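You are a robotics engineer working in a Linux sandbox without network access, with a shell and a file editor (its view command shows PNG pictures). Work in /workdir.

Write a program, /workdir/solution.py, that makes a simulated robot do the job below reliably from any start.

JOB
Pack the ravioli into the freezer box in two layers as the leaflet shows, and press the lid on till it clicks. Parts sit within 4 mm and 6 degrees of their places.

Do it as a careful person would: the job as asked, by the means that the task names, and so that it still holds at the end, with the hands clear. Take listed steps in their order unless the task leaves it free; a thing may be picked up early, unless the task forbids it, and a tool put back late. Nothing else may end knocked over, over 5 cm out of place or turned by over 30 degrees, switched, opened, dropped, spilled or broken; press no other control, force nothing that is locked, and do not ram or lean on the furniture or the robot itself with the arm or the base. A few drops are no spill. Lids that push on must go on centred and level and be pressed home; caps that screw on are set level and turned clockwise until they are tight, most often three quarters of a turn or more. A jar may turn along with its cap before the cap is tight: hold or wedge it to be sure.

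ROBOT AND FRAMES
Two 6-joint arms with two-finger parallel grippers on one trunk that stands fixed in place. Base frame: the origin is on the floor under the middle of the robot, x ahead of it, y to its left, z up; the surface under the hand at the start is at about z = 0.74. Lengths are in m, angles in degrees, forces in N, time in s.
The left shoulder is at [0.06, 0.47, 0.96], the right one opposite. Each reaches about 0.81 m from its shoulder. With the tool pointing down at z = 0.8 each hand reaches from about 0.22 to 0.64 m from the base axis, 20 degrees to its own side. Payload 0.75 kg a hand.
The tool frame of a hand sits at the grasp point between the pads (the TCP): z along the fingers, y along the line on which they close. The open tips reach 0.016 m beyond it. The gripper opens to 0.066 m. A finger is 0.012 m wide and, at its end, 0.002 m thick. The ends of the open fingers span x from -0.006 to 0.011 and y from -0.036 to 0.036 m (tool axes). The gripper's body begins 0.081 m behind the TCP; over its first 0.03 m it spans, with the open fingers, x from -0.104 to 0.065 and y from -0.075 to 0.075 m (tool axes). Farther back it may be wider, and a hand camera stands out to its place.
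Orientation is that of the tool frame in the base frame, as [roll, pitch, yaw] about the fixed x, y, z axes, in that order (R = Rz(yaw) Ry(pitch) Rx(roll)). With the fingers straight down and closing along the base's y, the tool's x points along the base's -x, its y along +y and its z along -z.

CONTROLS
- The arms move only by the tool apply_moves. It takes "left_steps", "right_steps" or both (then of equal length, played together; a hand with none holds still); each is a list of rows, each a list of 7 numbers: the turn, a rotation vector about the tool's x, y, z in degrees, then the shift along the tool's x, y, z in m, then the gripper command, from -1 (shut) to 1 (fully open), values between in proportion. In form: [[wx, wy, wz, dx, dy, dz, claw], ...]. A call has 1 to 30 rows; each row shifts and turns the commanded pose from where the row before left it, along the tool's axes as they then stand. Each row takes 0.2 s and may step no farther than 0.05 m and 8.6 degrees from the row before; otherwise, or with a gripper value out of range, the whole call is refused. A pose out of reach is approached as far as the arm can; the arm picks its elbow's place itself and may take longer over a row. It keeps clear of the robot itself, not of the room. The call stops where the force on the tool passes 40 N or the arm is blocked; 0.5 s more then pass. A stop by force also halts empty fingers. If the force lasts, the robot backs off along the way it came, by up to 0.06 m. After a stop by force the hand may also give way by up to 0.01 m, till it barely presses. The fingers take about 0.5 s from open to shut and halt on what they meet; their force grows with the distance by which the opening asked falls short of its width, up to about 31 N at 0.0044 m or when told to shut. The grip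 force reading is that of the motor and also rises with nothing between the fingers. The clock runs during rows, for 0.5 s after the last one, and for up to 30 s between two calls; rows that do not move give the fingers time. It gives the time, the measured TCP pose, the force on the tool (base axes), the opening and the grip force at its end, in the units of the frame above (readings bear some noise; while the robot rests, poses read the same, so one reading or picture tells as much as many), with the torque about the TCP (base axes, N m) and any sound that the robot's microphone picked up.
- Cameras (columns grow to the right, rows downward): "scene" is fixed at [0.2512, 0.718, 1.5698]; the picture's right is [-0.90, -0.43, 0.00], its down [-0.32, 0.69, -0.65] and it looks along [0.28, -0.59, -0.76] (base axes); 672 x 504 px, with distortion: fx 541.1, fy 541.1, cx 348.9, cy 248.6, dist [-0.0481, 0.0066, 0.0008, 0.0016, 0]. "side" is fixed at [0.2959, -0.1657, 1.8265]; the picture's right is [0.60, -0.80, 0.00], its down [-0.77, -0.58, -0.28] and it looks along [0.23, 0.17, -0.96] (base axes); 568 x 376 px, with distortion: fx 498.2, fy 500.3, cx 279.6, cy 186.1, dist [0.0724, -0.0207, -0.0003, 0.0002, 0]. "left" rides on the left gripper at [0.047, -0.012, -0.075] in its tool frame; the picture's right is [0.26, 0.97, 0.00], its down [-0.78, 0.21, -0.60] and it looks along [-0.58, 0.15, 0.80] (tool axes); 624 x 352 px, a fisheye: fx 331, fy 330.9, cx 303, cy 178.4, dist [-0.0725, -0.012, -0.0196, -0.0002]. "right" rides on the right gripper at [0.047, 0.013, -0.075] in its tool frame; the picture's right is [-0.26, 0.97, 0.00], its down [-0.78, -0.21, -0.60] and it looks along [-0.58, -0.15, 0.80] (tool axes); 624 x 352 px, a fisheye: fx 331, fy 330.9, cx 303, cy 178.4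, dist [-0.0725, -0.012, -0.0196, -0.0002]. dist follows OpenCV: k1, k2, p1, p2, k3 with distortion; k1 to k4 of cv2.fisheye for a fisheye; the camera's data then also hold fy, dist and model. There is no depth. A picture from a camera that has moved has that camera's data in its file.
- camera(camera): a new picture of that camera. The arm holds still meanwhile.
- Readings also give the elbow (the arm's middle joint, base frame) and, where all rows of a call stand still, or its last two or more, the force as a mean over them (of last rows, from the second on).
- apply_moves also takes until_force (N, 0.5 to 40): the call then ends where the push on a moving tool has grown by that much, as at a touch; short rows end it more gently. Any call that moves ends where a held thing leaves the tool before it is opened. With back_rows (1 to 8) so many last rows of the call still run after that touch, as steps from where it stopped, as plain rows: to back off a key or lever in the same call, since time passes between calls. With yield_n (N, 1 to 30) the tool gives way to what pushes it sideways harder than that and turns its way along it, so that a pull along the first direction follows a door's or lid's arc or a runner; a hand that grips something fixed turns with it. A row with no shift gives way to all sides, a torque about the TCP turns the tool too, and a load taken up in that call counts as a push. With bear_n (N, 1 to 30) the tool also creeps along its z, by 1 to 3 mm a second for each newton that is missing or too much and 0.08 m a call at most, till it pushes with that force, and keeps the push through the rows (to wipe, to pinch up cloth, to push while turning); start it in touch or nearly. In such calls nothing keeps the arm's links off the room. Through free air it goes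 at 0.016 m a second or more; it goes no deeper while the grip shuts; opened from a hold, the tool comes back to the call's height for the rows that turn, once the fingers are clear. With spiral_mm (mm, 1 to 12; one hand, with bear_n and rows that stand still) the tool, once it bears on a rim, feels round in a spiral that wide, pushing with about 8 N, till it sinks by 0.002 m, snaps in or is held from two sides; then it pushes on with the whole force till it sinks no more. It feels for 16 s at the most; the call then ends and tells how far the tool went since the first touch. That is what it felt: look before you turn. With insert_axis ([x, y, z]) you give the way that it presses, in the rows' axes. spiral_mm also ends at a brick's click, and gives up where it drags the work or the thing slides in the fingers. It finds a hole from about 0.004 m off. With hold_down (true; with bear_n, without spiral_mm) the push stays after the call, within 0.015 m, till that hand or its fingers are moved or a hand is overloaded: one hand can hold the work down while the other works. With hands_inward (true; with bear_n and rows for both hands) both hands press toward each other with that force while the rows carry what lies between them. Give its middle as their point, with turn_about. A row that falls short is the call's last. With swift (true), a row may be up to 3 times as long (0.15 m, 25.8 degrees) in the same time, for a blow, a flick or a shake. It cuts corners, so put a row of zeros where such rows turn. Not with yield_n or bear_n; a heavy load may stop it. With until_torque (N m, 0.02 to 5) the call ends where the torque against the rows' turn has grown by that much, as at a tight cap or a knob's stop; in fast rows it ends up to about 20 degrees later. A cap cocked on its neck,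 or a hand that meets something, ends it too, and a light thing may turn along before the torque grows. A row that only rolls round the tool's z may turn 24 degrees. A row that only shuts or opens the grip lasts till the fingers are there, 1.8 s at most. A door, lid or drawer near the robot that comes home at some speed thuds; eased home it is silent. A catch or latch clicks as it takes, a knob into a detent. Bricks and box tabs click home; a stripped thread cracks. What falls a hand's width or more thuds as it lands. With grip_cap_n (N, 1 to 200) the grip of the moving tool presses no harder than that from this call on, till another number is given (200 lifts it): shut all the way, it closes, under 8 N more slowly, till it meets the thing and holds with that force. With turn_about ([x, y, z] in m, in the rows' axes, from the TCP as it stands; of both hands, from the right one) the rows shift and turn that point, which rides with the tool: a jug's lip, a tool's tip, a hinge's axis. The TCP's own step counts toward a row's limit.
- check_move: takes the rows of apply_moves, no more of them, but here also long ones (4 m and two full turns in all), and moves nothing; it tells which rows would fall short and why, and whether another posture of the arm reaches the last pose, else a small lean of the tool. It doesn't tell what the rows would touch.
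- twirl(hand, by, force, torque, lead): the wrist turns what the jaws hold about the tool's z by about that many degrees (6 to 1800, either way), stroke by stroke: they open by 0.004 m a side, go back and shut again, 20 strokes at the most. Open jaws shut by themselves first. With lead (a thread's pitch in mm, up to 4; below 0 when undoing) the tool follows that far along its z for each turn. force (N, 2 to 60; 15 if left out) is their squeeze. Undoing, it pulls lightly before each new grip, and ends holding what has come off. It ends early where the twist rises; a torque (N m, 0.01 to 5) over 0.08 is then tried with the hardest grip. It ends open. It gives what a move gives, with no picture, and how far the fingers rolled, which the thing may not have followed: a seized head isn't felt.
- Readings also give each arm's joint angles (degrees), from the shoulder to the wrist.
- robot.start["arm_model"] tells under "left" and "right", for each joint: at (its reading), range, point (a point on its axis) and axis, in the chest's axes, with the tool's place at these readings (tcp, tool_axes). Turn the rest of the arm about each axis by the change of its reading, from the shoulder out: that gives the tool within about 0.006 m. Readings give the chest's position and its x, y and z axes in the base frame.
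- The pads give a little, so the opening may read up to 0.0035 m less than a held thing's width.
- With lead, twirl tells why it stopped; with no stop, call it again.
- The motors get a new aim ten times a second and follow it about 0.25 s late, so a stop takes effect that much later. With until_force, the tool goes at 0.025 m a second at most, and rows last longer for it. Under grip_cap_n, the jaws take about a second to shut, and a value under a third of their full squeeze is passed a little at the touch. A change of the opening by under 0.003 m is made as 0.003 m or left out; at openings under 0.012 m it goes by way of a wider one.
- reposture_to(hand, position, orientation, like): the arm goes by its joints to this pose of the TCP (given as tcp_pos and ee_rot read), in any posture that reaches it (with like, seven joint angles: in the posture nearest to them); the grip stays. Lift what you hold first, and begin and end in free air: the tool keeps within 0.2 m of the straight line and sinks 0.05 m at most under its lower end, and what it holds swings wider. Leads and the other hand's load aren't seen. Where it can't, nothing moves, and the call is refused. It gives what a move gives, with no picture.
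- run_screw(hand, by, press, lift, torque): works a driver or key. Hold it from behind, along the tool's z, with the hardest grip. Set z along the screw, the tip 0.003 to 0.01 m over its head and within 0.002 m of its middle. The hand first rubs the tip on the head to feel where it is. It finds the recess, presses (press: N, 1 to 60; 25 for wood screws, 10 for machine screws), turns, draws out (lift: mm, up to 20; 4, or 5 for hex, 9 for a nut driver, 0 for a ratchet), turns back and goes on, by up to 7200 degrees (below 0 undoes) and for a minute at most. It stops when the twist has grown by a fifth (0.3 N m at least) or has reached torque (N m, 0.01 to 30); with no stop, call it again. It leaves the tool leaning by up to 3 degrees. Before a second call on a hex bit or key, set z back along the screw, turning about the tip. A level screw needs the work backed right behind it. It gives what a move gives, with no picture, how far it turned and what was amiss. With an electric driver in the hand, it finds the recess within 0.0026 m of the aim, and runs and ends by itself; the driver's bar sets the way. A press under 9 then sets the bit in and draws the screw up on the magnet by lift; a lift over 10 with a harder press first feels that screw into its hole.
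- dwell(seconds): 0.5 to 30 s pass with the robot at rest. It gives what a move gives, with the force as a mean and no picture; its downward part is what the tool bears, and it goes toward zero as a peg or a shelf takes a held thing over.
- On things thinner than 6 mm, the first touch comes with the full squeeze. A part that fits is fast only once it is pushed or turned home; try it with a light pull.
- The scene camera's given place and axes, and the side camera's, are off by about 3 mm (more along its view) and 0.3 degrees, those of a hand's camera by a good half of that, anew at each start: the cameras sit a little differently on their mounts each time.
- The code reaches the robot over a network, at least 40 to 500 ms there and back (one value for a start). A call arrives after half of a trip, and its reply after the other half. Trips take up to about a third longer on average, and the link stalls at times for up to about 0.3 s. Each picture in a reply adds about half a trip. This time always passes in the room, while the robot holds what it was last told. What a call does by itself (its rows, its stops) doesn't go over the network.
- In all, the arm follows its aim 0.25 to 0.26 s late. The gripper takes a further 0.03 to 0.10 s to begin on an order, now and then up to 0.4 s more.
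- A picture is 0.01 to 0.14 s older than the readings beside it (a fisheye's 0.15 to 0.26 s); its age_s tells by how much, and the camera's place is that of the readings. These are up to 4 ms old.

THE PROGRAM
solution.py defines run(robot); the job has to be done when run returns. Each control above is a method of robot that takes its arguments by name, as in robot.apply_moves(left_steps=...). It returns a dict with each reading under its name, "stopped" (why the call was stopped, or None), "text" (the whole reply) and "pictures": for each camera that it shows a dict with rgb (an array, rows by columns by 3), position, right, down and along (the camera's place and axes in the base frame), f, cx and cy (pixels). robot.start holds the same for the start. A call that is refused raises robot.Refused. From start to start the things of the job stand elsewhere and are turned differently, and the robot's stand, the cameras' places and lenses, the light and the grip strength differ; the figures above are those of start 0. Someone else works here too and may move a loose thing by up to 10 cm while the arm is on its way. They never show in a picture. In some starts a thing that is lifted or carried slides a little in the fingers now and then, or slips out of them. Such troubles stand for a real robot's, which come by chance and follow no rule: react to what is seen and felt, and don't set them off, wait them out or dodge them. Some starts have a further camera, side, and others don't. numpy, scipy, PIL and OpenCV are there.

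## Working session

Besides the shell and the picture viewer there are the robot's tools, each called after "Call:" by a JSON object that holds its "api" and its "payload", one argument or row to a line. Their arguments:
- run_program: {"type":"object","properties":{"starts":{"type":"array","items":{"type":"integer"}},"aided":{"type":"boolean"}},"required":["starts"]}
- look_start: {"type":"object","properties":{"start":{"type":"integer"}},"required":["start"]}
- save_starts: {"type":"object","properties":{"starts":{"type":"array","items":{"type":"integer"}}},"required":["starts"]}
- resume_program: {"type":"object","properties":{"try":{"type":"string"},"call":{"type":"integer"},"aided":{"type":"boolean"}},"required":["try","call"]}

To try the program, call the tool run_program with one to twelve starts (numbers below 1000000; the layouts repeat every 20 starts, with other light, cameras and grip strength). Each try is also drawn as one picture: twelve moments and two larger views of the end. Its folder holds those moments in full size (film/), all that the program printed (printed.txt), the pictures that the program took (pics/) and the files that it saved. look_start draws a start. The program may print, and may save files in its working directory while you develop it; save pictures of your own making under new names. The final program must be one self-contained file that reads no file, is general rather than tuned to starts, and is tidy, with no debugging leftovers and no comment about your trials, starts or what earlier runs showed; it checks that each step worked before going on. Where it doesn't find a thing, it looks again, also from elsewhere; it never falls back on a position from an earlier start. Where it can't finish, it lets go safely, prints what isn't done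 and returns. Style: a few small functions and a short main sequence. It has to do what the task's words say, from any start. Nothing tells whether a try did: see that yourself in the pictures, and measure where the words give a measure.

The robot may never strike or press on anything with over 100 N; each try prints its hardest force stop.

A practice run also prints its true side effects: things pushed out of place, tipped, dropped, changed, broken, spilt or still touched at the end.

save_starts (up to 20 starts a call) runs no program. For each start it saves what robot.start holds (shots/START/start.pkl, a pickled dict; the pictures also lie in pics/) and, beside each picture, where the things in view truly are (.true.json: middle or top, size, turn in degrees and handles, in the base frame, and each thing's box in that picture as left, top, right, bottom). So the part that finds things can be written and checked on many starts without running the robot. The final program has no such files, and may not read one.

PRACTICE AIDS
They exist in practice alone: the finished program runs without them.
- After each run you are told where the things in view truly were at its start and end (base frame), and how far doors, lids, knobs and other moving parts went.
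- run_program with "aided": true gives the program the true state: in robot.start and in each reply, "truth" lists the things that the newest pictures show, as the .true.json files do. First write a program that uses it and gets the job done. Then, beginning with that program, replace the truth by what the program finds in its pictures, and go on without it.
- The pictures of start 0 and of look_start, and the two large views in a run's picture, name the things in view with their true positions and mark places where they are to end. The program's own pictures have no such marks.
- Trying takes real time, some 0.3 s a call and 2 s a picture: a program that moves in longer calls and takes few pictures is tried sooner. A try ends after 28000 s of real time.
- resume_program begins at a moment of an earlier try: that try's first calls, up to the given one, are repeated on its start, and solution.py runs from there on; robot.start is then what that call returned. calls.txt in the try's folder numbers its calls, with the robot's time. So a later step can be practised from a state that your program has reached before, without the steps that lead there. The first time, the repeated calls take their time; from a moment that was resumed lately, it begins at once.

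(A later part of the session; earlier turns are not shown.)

View /workdir/v/a.png

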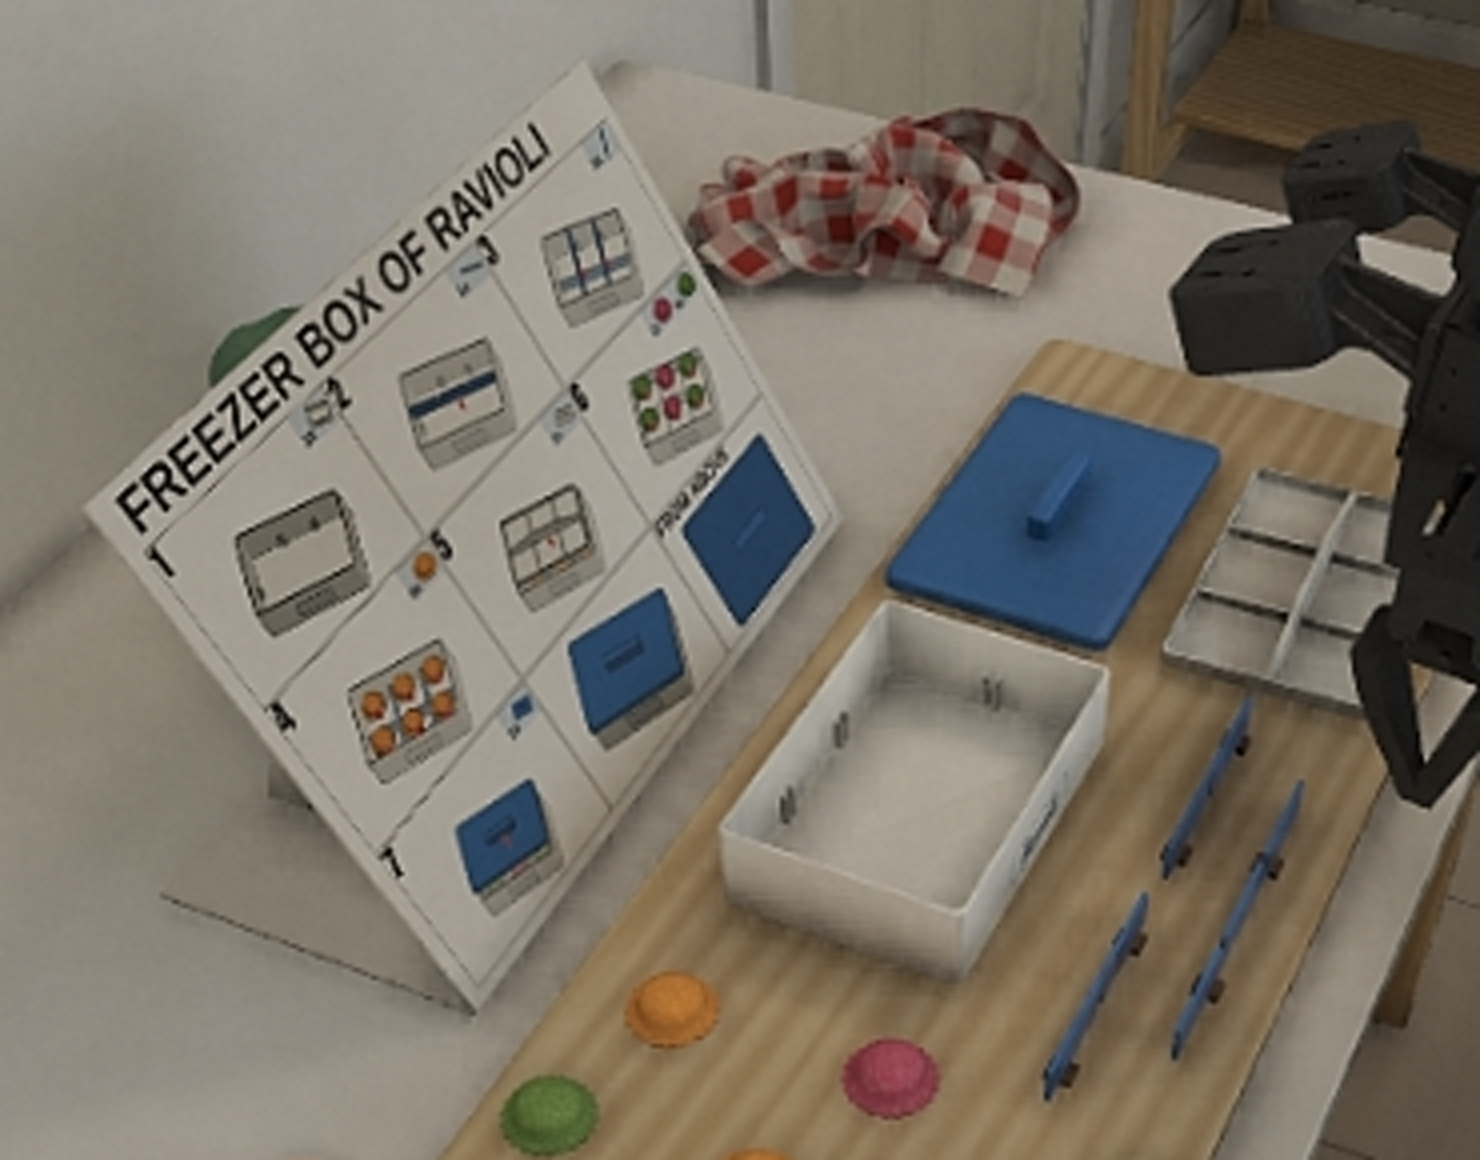

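View /workdir/v/all0.png

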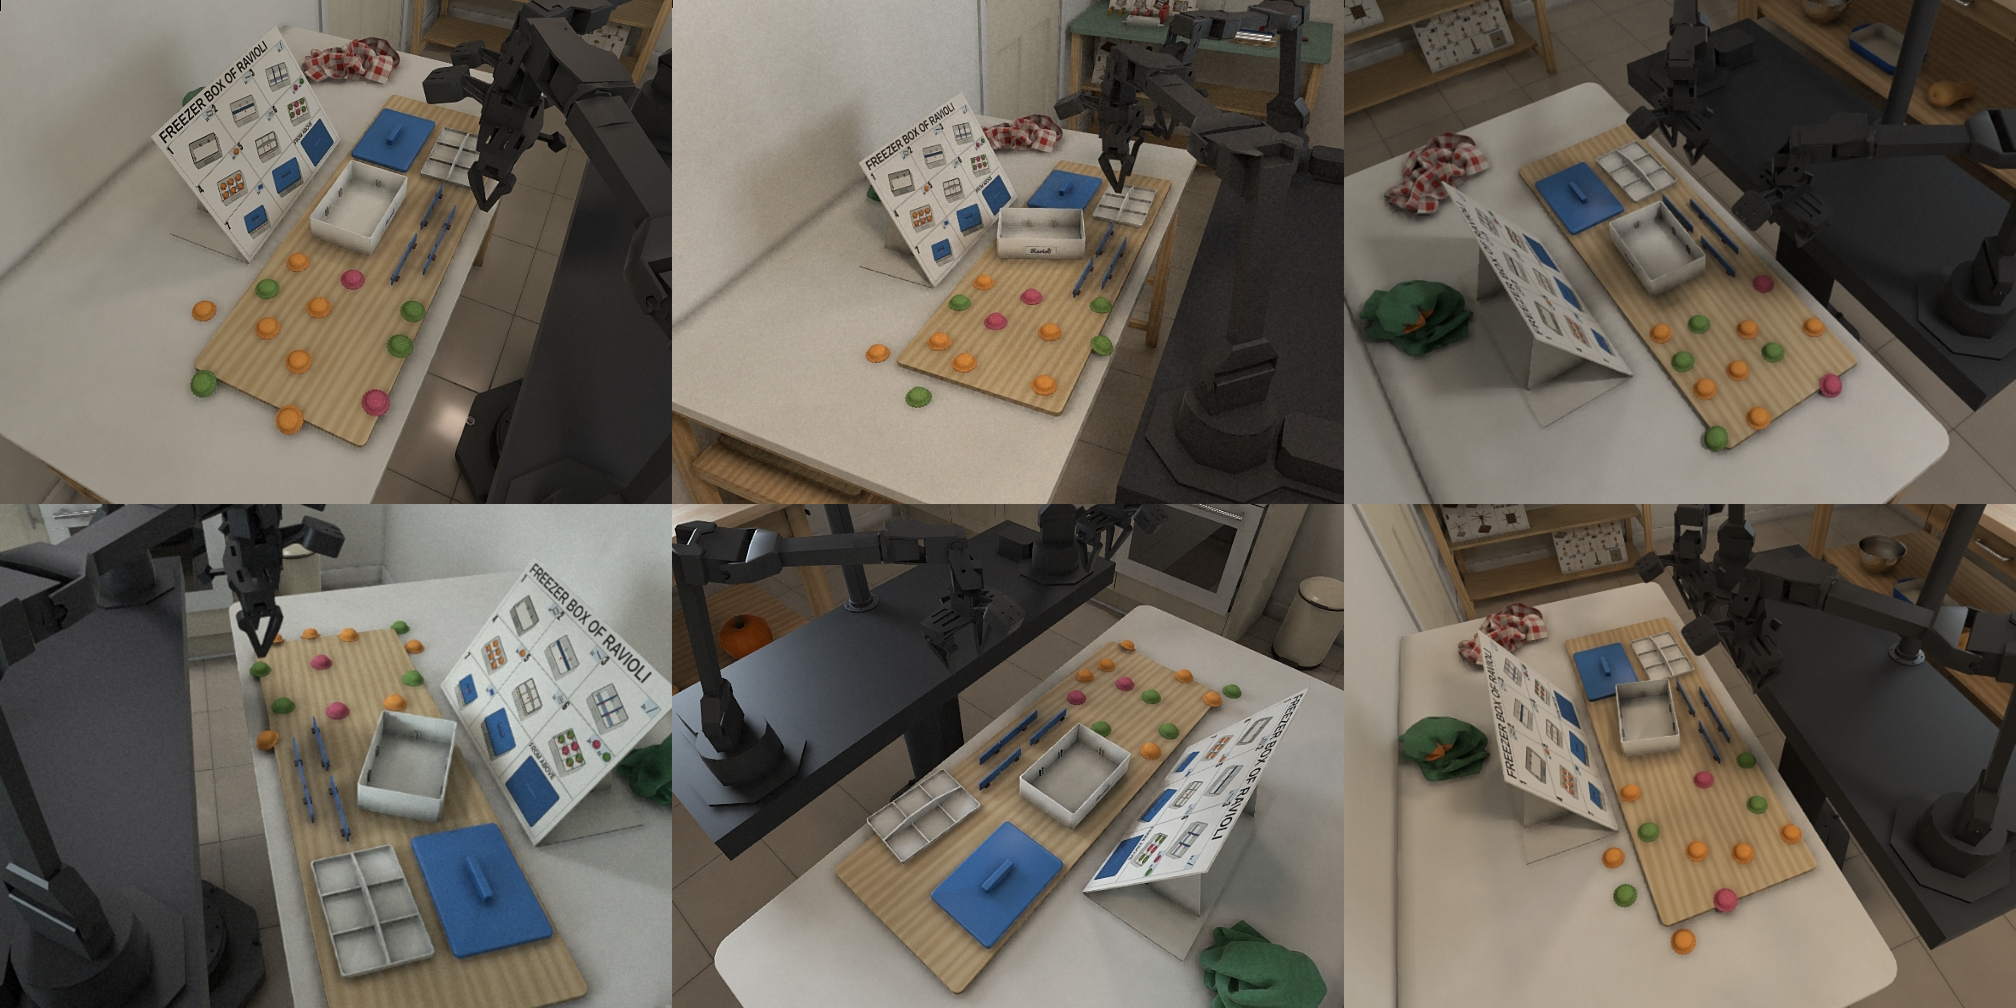

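View /workdir/v/all1.png

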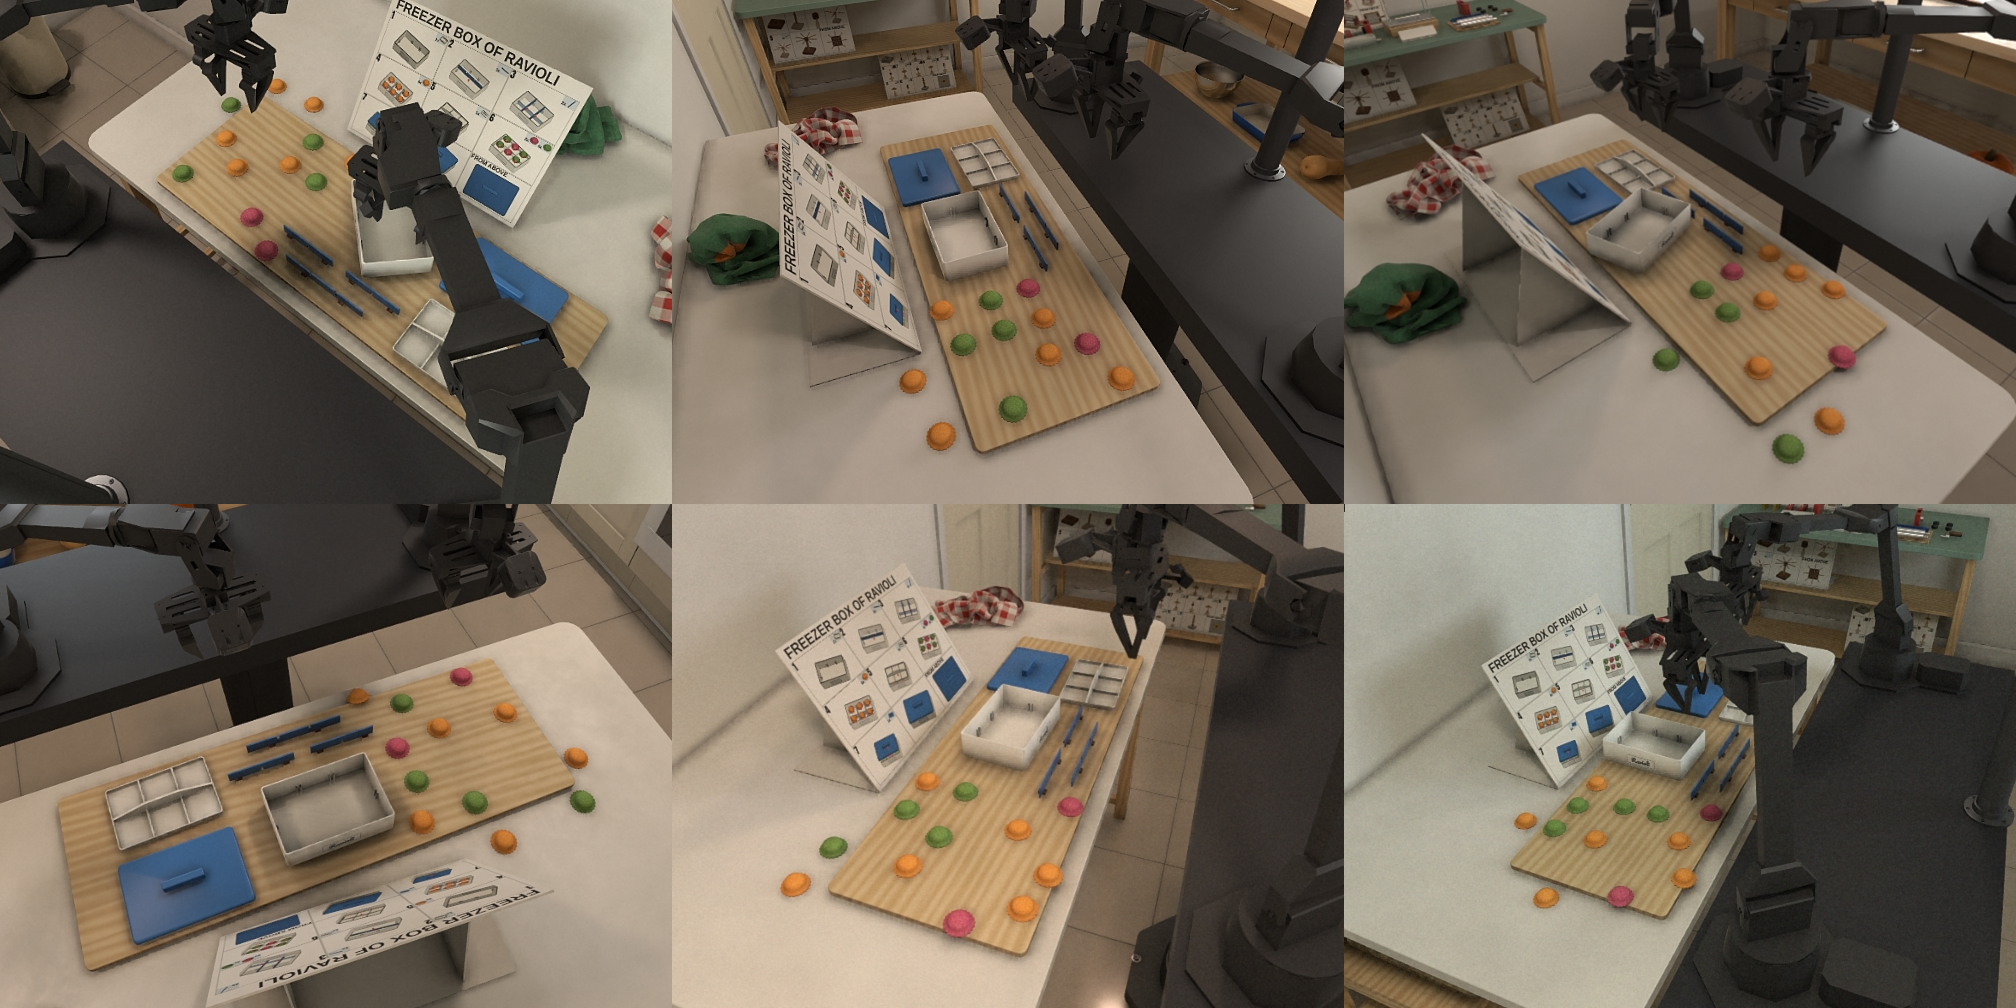

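View /workdir/v/all2.png

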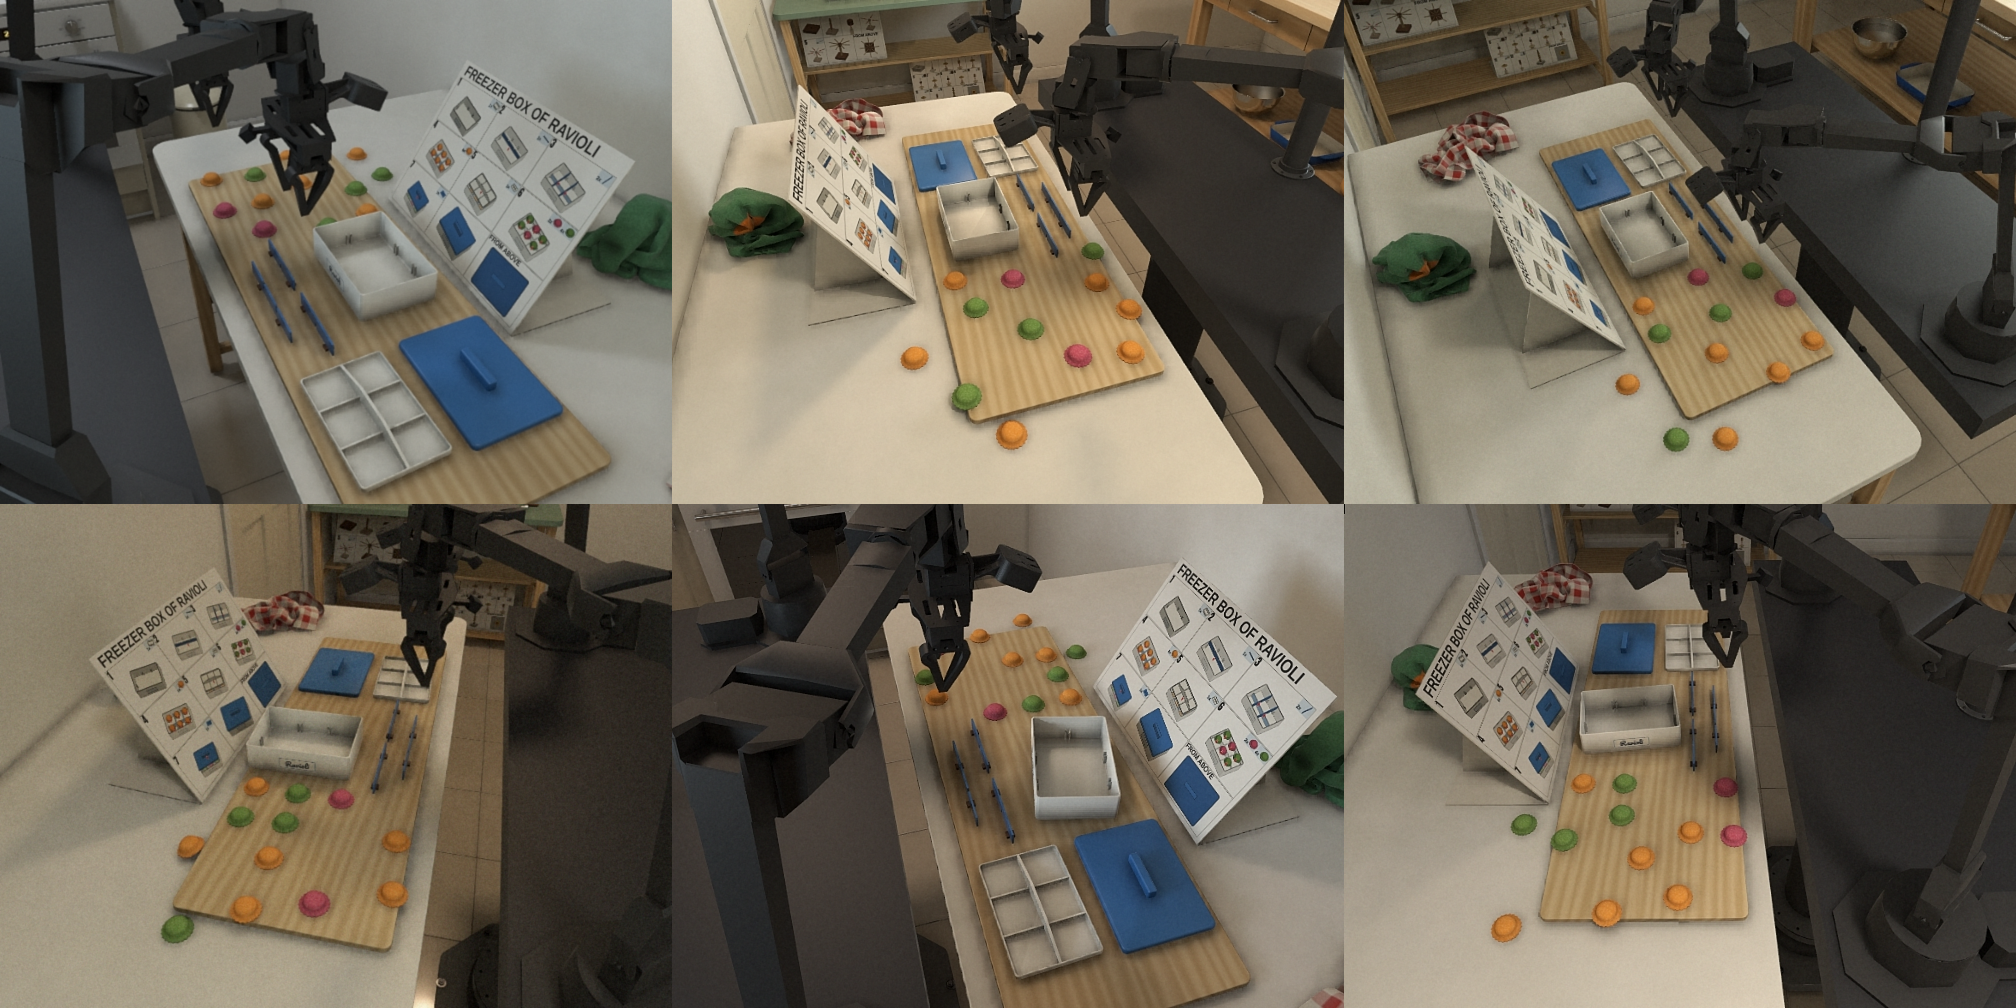

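```bash
cd /workdir; cat > tr.py <<'E'
import json,glob
def truth(s):
    out=[]
    for f in glob.glob(f'/workdir/shots/{s}/pics/*.true.json'):
        for t in json.load(open(f))['things']:
            if not any(o['name']==t['name'] and o['centre']==t['centre'] for o in out): out.append(t)
    return out
if __name__=='__main__':
    import numpy as np
    for s in range(20):
        T=truth(s)
        print(s,' | '.join(f"{t['name'][:7]} {t['centre'][0]:.3f} {t['centre'][1]:.3f} {t['yaw']:.0f}" for t in T if 'raviolo' not in t['name']))
        R=[t for t in T if 'raviolo' in t['name']]
        P=np.array([t['centre'][:2] for t in R])
        D=np.linalg.norm(P[:,None]-P[None],axis=2)+np.eye(len(P))
        print('    ',len(R),'x',P[:,0].min(),P[:,0].max(),'y',P[:,1].min(),P[:,1].max(),'mind',D.min().round(3),'tilts',[t['tilt'] for t in R if t['tilt']], 'z',sorted(set(t['centre'][2] for t in R)), [t['foot_top_z'] for t in T if t['name']=='freezer box'])
E
python3 tr.py
```

```text
0 freezer 0.575 0.000 -90 | long di 0.400 0.000 -90 | short d 0.445 0.078 -90 | short d 0.445 -0.078 -90 | box she 0.447 -0.260 -88
     11 x 0.378 0.735 y 0.16 0.452 mind 0.076 tilts [22] z [0.749, 0.757, 0.761] [[0.752, 0.806]]
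1 freezer 0.526 -0.020 21 | long di 0.345 0.003 -90 | short d 0.390 0.081 -90 | short d 0.389 -0.075 -90 | box she 0.391 -0.257 -88
     11 x 0.295 0.676 y 0.148 0.429 mind 0.074 tilts [19] z [0.749, 0.756, 0.761] [[0.752, 0.806]]
2 freezer 0.438 -0.049 87 | long di 0.293 -0.041 -90 | short d 0.338 0.037 -90 | short d 0.337 -0.119 -90 | box she 0.338 -0.301 -88
     11 x 0.284 0.544 y 0.128 0.409 mind 0.07 tilts [24] z [0.757, 0.761] [[0.752, 0.806]]
3 freezer 0.526 -0.173 63 | long di 0.350 -0.150 -90 | short d 0.395 -0.072 -90 | short d 0.395 -0.228 -90 | box she 0.397 -0.410 -88
     11 x 0.303 0.66 y -0.03 0.304 mind 0.081 tilts [24, 22, 20] z [0.749, 0.756, 0.757, 0.761] [[0.752, 0.806]]
4 freezer 0.525 -0.050 -90 | long di 0.350 -0.050 -90 | short d 0.395 0.028 -90 | short d 0.395 -0.128 -90 | box she 0.355 -0.302 -96
     11 x 0.352 0.627 y 0.105 0.396 mind 0.07 tilts [28] z [0.758, 0.761] [[0.752, 0.806]]
5 freezer 0.459 -0.087 78 | long di 0.300 -0.050 -90 | short d 0.345 0.028 -90 | short d 0.345 -0.128 -90 | box she 0.347 -0.310 -88
     11 x 0.283 0.632 y 0.093 0.423 mind 0.085 tilts [] z [0.749, 0.761] [[0.752, 0.806]]
6 freezer 0.462 -0.011 -135 | long di 0.288 0.010 -90 | short d 0.334 0.088 -90 | short d 0.333 -0.068 -90 | box she 0.334 -0.250 -88
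     11 x 0.278 0.633 y 0.146 0.442 mind 0.072 tilts [] z [0.749, 0.761] [[0.752, 0.806]]
7 freezer 0.470 -0.093 -90 | long di 0.295 -0.095 -90 | short d 0.340 -0.016 -90 | short d 0.341 -0.172 -90 | box she 0.344 -0.354 -88
     11 x 0.317 0.642 y 0.068 0.311 mind 0.072 tilts [] z [0.749, 0.761] [[0.752, 0.806]]
8 freezer 0.475 -0.081 22 | long di 0.300 -0.050 -90 | short d 0.345 0.028 -90 | short d 0.345 -0.128 -90 | box she 0.347 -0.310 -88
     11 x 0.28 0.615 y 0.119 0.447 mind 0.074 tilts [] z [0.749, 0.761] [[0.752, 0.806]]
9 freezer 0.525 0.000 -90 | long di 0.350 0.000 -90 | short d 0.395 0.078 -90 | short d 0.395 -0.078 -90 | box she 0.397 -0.260 -88
     11 x 0.306 0.681 y 0.145 0.473 mind 0.077 tilts [25] z [0.749, 0.757, 0.761] [[0.752, 0.806]]
10 freezer 0.544 0.045 -94 | long di 0.391 0.063 -91 | short d 0.436 0.141 -91 | short d 0.435 -0.015 -91 | box she 0.435 -0.197 -89
     11 x 0.371 0.734 y 0.208 0.502 mind 0.073 tilts [] z [0.749, 0.761] [[0.752, 0.806]]
11 freezer 0.485 -0.028 178 | long di 0.300 -0.050 -90 | short d 0.345 0.028 -90 | short d 0.345 -0.128 -90 | box she 0.347 -0.310 -88
     11 x 0.271 0.63 y 0.113 0.425 mind 0.073 tilts [] z [0.749, 0.761] [[0.752, 0.806]]
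12 freezer 0.525 -0.100 -90 | long di 0.350 -0.100 -90 | short d 0.395 -0.022 -90 | short d 0.395 -0.178 -90 | box she 0.397 -0.360 -88
     11 x 0.355 0.69 y 0.057 0.363 mind 0.076 tilts [] z [0.749, 0.761] [[0.752, 0.806]]
13 freezer 0.475 -0.100 -90 | long di 0.300 -0.100 -90 | short d 0.345 -0.022 -90 | short d 0.345 -0.178 -90 | box she 0.347 -0.360 -88
     11 x 0.269 0.648 y 0.044 0.37 mind 0.08 tilts [] z [0.749, 0.761] [[0.752, 0.806]]
14 freezer 0.475 -0.100 -90 | long di 0.300 -0.100 -90 | short d 0.345 -0.022 -90 | short d 0.345 -0.178 -90 | box she 0.347 -0.360 -88
     11 x 0.281 0.649 y 0.05 0.398 mind 0.078 tilts [] z [0.749, 0.761] [[0.752, 0.806]]
15 freezer 0.540 0.003 -179 | long di 0.350 -0.050 -90 | short d 0.395 0.028 -90 | short d 0.395 -0.128 -90 | box she 0.397 -0.310 -88
     11 x 0.327 0.658 y 0.119 0.372 mind 0.074 tilts [16] z [0.755, 0.761] [[0.752, 0.806]]
16 freezer 0.480 -0.030 -105 | long di 0.300 0.000 -90 | short d 0.345 0.078 -90 | short d 0.345 -0.078 -90 | box she 0.347 -0.260 -88
     11 x 0.286 0.55 y 0.169 0.486 mind 0.071 tilts [] z [0.749, 0.761] [[0.752, 0.806]]
17 freezer 0.472 -0.031 6 | long di 0.300 -0.050 -90 | short d 0.345 0.028 -90 | short d 0.345 -0.128 -90 | box she 0.347 -0.310 -88
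     11 x 0.279 0.646 y 0.12 0.399 mind 0.073 tilts [] z [0.749, 0.761] [[0.752, 0.806]]
18 freezer 0.503 0.071 -98 | long di 0.350 0.050 -90 | short d 0.395 0.128 -90 | short d 0.395 -0.028 -90 | box she 0.397 -0.210 -88
     11 x 0.301 0.673 y 0.201 0.542 mind 0.069 tilts [25, 21] z [0.749, 0.756, 0.757, 0.761] [[0.752, 0.806]]
19 freezer 0.535 0.003 -168 | long di 0.350 0.000 -90 | short d 0.395 0.078 -90 | short d 0.395 -0.078 -90 | box she 0.397 -0.260 -88
     11 x 0.3 0.673 y 0.129 0.447 mind 0.078 tilts [27, 19] z [0.749, 0.756, 0.758, 0.761] [[0.752, 0.806]]
```

```bash
cd /workdir; cat > solution.py <<'E'
import numpy as np, pickle, time
from scipy.spatial.transform import Rotation as Rot
LOG=[]
def pose(r,h):
    return np.array(r[h+'_tcp_pos']), Rot.from_euler('xyz',r[h+'_ee_rot'],degrees=True).as_matrix()
def down(yaw=0,pitch=0):
    return Rot.from_euler('z',yaw,degrees=True).as_matrix()@Rot.from_euler('y',-pitch,degrees=True).as_matrix()@np.diag([-1.,1,-1])
def rows(p0,R0,p1,R1,g,step=0.03,ang=7):
    rv=Rot.from_matrix(R0.T@R1).as_rotvec(degrees=True)
    n=max(1,int(np.ceil(max(np.linalg.norm(p1-p0)/step,np.linalg.norm(rv)/ang))))
    out=[];R=R0
    for i in range(n):
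        out.append([*(rv/n),*(R.T@(p1-p0)/n),g]); R=R@Rot.from_rotvec(rv/n,degrees=True).as_matrix()
    return [[float(x) for x in r] for r in out]
def run(robot):
    st={h:pose(robot.start,h) for h in('left','right')}
    def go(h,p,R,g=1,pic=True):
        p=np.array(p,float)
        r=robot.apply_moves(**{h+'_steps':rows(*st[h],p,R,g)})
        st[h]=(p,R)
        q,Q=pose(r,h)
        print(h,p,'err mm',((q-p)*1000).round(1),'rot',Rot.from_matrix(Q@R.T).as_rotvec(degrees=True).round(1),r['stopped'],list(r['pictures']),r[h+'_force'],r[h+'_joint angles'],r['clock'])
        LOG.append(r)
        if len(LOG)==1: print(r['text'])
        if pic:
            r=robot.camera(camera=h); LOG.append(r)
            if len(LOG)==2: print(r['text'], r.keys())
    go('left',[0.35,0.35,1.0],down())
    go('right',[0.60,-0.08,0.95],down(0,25))
    go('right',[0.60,0.03,0.95],down(0,25))
    go('right',[0.62,-0.03,0.88],down(0,25))
    go('right',[0.55,0.0,0.90],down(0))
    go('right',[0.575,0.0,0.84],down(0))
    go('right',[0.575,0.0,0.84],down(60))
    go('right',[0.39,0.0,0.84],down(0))
    go('right',[0.37,0.0,0.80],down(0,25))
    go('right',[0.42,-0.078,0.80],down(0,25))
    go('right',[0.42,-0.078,0.85],down(0))
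    go('right',[0.43,-0.26,0.85],down(0))
    go('right',[0.42,-0.26,0.81],down(0,20))
    go('right',[0.58,-0.24,0.85],down(0))
    go('right',[0.54,-0.24,0.81],down(0,25))
    go('left',[0.544,0.244,0.85],down())
    go('left',[0.544,0.244,0.80],down())
    go('left',[0.52,0.244,0.785],down(0,30))
    pickle.dump(LOG,open('log.pkl','wb'))
E
```

```text
(no output)
```

Call:
{"api": "run_program", "payload": {
  "starts": [0],
  "aided": true
}}

```text
start 0: the program ran to its end; ended at 32 s after 36 calls; force stops 0; side effects: none; picture: runs/002_start0/film.png
truly, at the start (base frame, m): freezer box middle [0.575, 0.0, 0.779], turned -90.0 degrees; long divider middle [0.4, 0.0, 0.763], turned -90.0 degrees; short divider middle [0.445, 0.078, 0.763], turned -90.0 degrees; short divider middle [0.445, -0.078, 0.763], turned -90.0 degrees; box shelf middle [0.447, -0.26, 0.765], turned -88.0 degrees; orange raviolo middle [0.489, 0.452, 0.757], turned -160.0 degrees; orange raviolo middle [0.544, 0.244, 0.761], turned 120.0 degrees; orange raviolo middle [0.735, 0.334, 0.749], turned -34.0 degrees; orange raviolo middle [0.629, 0.168, 0.761], turned -177.0 degrees; orange raviolo middle [0.524, 0.355, 0.761], turned -66.0 degrees; orange raviolo middle [0.605, 0.321, 0.761], turned 90.0 degrees; green raviolo middle [0.382, 0.254, 0.761], turned 86.0 degrees; pink raviolo middle [0.516, 0.16, 0.761], turned -31.0 degrees; green raviolo middle [0.65, 0.248, 0.761], turned -51.0 degrees; green raviolo middle [0.388, 0.178, 0.761], turned -20.0 degrees; pink raviolo middle [0.378, 0.366, 0.761], turned 53.0 degrees
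truly, at the end (base frame, m): freezer box middle [0.575, 0.0, 0.779], turned -90.0 degrees; long divider middle [0.4, 0.0, 0.763], turned -90.0 degrees; short divider middle [0.445, 0.078, 0.763], turned -90.0 degrees; short divider middle [0.445, -0.078, 0.763], turned -90.0 degrees; box shelf middle [0.447, -0.26, 0.765], turned -88.0 degrees; orange raviolo middle [0.489, 0.452, 0.757], turned -160.0 degrees; orange raviolo middle [0.544, 0.244, 0.761], turned 120.0 degrees; orange raviolo middle [0.735, 0.334, 0.749], turned -34.0 degrees; orange raviolo middle [0.629, 0.168, 0.761], turned -177.0 degrees; orange raviolo middle [0.524, 0.355, 0.761], turned -66.0 degrees; orange raviolo middle [0.605, 0.321, 0.761], turned 90.0 degrees; green raviolo middle [0.382, 0.254, 0.761], turned 86.0 degrees; pink raviolo middle [0.516, 0.16, 0.761], turned -31.0 degrees; green raviolo middle [0.65, 0.248, 0.761], turned -51.0 degrees; green raviolo middle [0.388, 0.178, 0.761], turned -20.0 degrees; pink raviolo middle [0.378, 0.366, 0.761], turned 53.0 degrees
t [ 0.6  -0.08  0.95] err mm [-46.5   1.3  13.9] rot [0.7 4.3 0.1] None [] [-2.9, -1.8, -0.2] [42.6, 58.8, 0.0, 14.4, -13.3, 90.8, 40.6] 4.4
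right [0.6  0.03 0.95] err mm [ -47.  -109.2    7.8] rot [ 0.2  4.9 -0. ] None [] [-1.1, -2.3, -0.4] [42.6, 59.6, 0.0, 14.0, -13.3, 91.3, 40.5] 5.4
right [ 0.62 -0.03  0.88] err mm [ -57.3 -110.7  -10. ] rot [-0.7  6.3 -0.3] None [] [6.3, 4.7, -0.7] [37.1, 46.1, 0.0, 56.6, -13.1, 63.3, 41.7] 7.0
right [0.55 0.   0.9 ] err mm [ -50.5 -109.6   16.6] rot [0.5 4.3 0.1] None [] [-6.4, -4.4, -1.3] [38.3, 55.4, 0.0, 28.1, 3.1, 99.6, 38.6] 8.6
right [0.575 0.    0.84 ] err mm [ -58.5 -109.9   12.4] rot [ 0.1  5.2 -0. ] None [] [-4.3, -4.1, 0.5] [37.2, 64.0, 0.0, 23.4, 3.3, 96.7, 37.3] 9.9
right [0.575 0.    0.84 ] err mm [ -57.2 -109.6    8.5] rot [ 0.3  4.8 -0.4] None [] [0.7, 0.0, 0.7] [37.2, 64.0, 0.0, 24.3, 3.1, 95.5, -22.3] 12.7
right [0.39 0.   0.84] err mm [ -56.4 -110.4   18.3] rot [-0.6  4.8  0.4] None [] [3.1, 3.9, -0.8] [51.2, 28.9, 0.0, 88.3, 3.7, 66.5, 49.2] 15.2
right [0.37 0.   0.8 ] err mm [ -60.  -109.6   21.9] rot [-0.6  5.  -0.4] None [] [1.8, 3.5, -1.4] [63.4, 24.8, 0.0, 106.4, -26.8, 43.4, 82.3] 16.8
right [ 0.42  -0.078  0.8  ] err mm [ -59.9 -109.5   17.7] rot [-0.5  5.  -0.3] None [] [1.8, 2.6, -1.2] [50.8, 20.1, 0.0, 115.9, -28.2, 34.9, 73.1] 18.3
right [ 0.42  -0.078  0.85 ] err mm [ -56.8 -111.6   24.8] rot [0.4 4.3 0.1] None [] [-2.6, -2.7, -0.3] [41.3, 20.6, 0.0, 98.6, 3.5, 63.9, 39.5] 19.8
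right [ 0.43 -0.26  0.85] err mm [ -56.5 -107.5   18.5] rot [ 0.8  5.5 -0. ] None [] [3.5, 0.7, -1.0] [16.7, 9.3, 0.0, 117.5, 2.7, 58.4, 15.2] 22.0
right [ 0.42 -0.26  0.81] err mm [ -59.1 -108.9   21.2] rot [ 0.7  5.2 -0.4] None [] [3.2, 1.6, -1.1] [21.7, 3.6, 0.0, 136.9, -11.2, 26.0, 31.6] 23.3
right [ 0.58 -0.24  0.85] err mm [ -58.3 -108.     8.8] rot [0.7 4.7 0.3] None [] [-3.4, -0.9, -0.3] [14.0, 33.9, 0.0, 79.2, 1.9, 71.3, 13.0] 25.3
right [ 0.54 -0.24  0.81] err mm [ -60.3 -107.9    6.3] rot [ 0.3  5.8 -0.2] None [] [4.1, 1.6, -2.8] [18.9, 21.1, 0.0, 114.3, -13.0, 27.0, 29.8] 26.8
left [0.544 0.244 0.85 ] err mm [ 1.1  0.9 -1.1] rot [-0.3  0.2  0.1] None [] [-4.7, 2.8, 0.8] [24.8, 43.2, 0.0, 64.2, 0.4, 72.8, 24.7] 29.4
left [0.544 0.244 0.8  ] err mm [ 3.  -0.2  3.6] rot [-0.4 -0.1  0.1] None [] [0.2, -0.6, 0.7] [24.8, 47.1, 0.0, 66.0, 0.4, 66.8, 24.7] 30.6
left [0.52  0.244 0.785] err mm [ -1.4  -0.5 -11.2] rot [-0.   1.4  0.7] None [] [3.7, -2.9, -2.0] [32.1, 35.8, 0.0, 101.1, -40.2, 23.7, 67.2] 32.3
```

```bash
cd /workdir; ls runs/002_start0 runs/002_start0/pics | head -70; head -c 2500 runs/002_start0/printed.txt; head -5 runs/002_start0/calls.txt | cut -c1-300
cat > mont.py <<'E'
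import sys,cv2,numpy as np
def mont(ims,out,cols=3,scale=1):
    ims=[cv2.imread(i) if isinstance(i,str) else i for i in ims]
    if scale!=1: ims=[cv2.resize(i,None,fx=scale,fy=scale,interpolation=cv2.INTER_CUBIC if scale>1 else cv2.INTER_AREA) for i in ims]
    h=max(i.shape[0] for i in ims);w=max(i.shape[1] for i in ims)
    rows=(len(ims)+cols-1)//cols
    M=np.zeros((rows*h,cols*w,3),np.uint8)
    for k,i in enumerate(ims): M[k//cols*h:k//cols*h+i.shape[0],k%cols*w:k%cols*w+i.shape[1]]=i
    cv2.imwrite(out,M)
if __name__=='__main__':
    mont(sys.argv[4:],sys.argv[1],int(sys.argv[2]),float(sys.argv[3]))
E
python3 - <<'E'
import pickle,cv2
from mont import mont
L=pickle.load(open('runs/002_start0/log.pkl','rb'))
P=[list(r['pictures'].values())[0]['rgb'][::-1,::-1,::-1].copy() for r in L if r['pictures']]
mont([P[i] for i in (1,2,3,5,8,9,12,14,16,17,7,10)],'v/a.png',3)
E
```

```text
runs/002_start0:
calls.txt
film
film.png
log.pkl
pics
printed.txt
solution.py

runs/002_start0/pics:
000_left.json
000_left.png
000_right.json
000_right.png
000_scene.json
000_scene.png
000_side.json
000_side.png
002_left.json
002_left.png
004_right.json
004_right.png
007_right.json
007_right.png
009_right.json
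009_right.png
011_right.json
011_right.png
013_right.json
013_right.png
016_right.json
016_right.png
018_right.json
018_right.png
020_right.json
020_right.png
023_right.json
023_right.png
025_right.json
025_right.png
027_right.json
027_right.png
030_right.json
030_right.png
032_right.json
032_right.png
034_right.json
034_right.png
037_left.json
037_left.png
039_left.json
039_left.png
041_left.json
041_left.png
left [0.35 0.35 1.  ] err mm [ 1.4 -1.6 -2.1] rot [-0.   0.7  0.1] None [] [3.5, -1.8, 0.2] [22.5, -6.5, 0.0, 109.4, 0.2, 77.7, 22.5] 2.0
clock: 2.0
left_tcp_pos: [0.3514, 0.3484, 0.9979]
left_ee_rot: [-180.0, -0.7, -179.9]
left_force: [3.5, -1.8, 0.2]
left_moment: [0.04, 0.1, 0.01]
left_width: 0.0661
left_gripper_force: 0.1
left_joint angles: [22.5, -6.5, 0.0, 109.4, 0.2, 77.7, 22.5]
left_elbow: [0.0829, 0.4601, 1.265]
right_tcp_pos: [0.3429, -0.0817, 0.9952]
right_ee_rot: [-179.2, -0.5, -179.8]
right_force: [-0.4, -2.3, -0.8]
right_moment: [0.11, -0.03, 0.01]
right_width: 0.0661
right_gripper_force: 0.1
right_joint angles: [54.0, 25.7, 0.0, 66.0, 0.0, 89.2, 53.7]
right_elbow: [0.1681, -0.321, 1.2041]
left joints allow a turn about the tool's z of: [190.0, -150.0]
chest position: [-0.0, -0.0001, 0.9599]
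chest axes: [[1.0, 0.0, 0.0], [0.0, 1.0, 0.0], [0.0, 0.0, 1.0]]
taken dict_keys(['stopped', 'text', 'taken', 'truth', 'pictures'])
right [ 0.6  -0.08  0.95] err mm [-46.5   1.3  13.9] rot [0.7 4.3 0.1] None [] [-2.9, -1.8, -0.2] [42.6, 58.8, 0.0, 14.4, -13.3, 90.8, 40.6] 4.4
right [0.6  0.03 0.95] err mm [ -47.  -109.2    7.8] rot [ 0.2  4.9 -0. ] None [] [-1.1, -2.3, -0.4] [42.6, 59.6, 0.0, 14.0, -13.3, 91.3, 40.5] 5.4
right [ 0.62 -0.03  0.88] err mm [ -57.3 -110.7  -10. ] rot [-0.7  6.3 -0.3] None [] [6.3, 4.7, -0.7] [37.1, 46.1, 0.0, 56.6, -13.1, 63.3, 41.7] 7.0
right [0.55 0.   0.9 ] err mm [ -50.5 -109.6   16.6] rot [0.5 4.3 0.1] None [] [-6.4, -4.4, -1.3] [38.3, 55.4, 0.0, 28.1, 3.1, 99.6, 38.6] 8.6
right [0.575 0.    0.84 ] err mm [ -58.5 -109.9   12.4] rot [ 0.1  5.2 -0. ] None [] [-4.3, -4.1, 0.5] [37.2, 64.0, 0.0, 23.4, 3.3, 96.7, 37.3] 9.9
right [0.575 0.    0.84 ] err mm [ -57.2 -109.6    8.5] rot [ 0.3  4.8 -0.4] None [] [0.7, 0.0, 0.7] [37.2, 64.0, 0.0, 24.3, 3.1, 95.5, -22.3] 12.7
right [0.39 0.   0.84] err mm [ -56.4 -110.4   18.3] rot [-0.6  4.8  0.4] None [] [3.1, 3.9, -0.8] [51.2, 28.9, 0.0, 88.3, 3.7, 66.5, 49.2] 15.2
right [0.37 0.   0.8 ] err mm [ -60.  -109.6   21.9] rot [-0.6  5.  -0.4] None [] [1.8, 3.5, -1.4] [63.4, 24.8, 0.0, 106.4, -26.8, 43.4, 82.3] 16.8
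right [ 0.42  -0.078  0.8  ] err mm [ -59.9 -109.5   17.7] rot [-0.5  5.  -0.3] None [] [1.8, 2.6, -1.2] [50.8, 20.1, 0.0, 115.9, -28.2, 34.9, 73.1] 18.3
right [ 0.42  -0.078  0.85 ] err mm [ -56.8 -111.6   24.8] rot [0.4 4.3 0.1] None [] [-2.6, -2.7, -0.3] [41.3, 20.6, 0.0, 98.6, 3.5, 63.9, 39.5] 19.8
right [ 0.43 -0.26  0.85] err mm [ -56.5 -107.5   18.5] rot [ 0.8  5.5 -0. 1 2.0 s apply_moves
2 2.1 s camera
3 4.4 s apply_moves
4 4.5 s camera
5 5.4 s apply_moves
```

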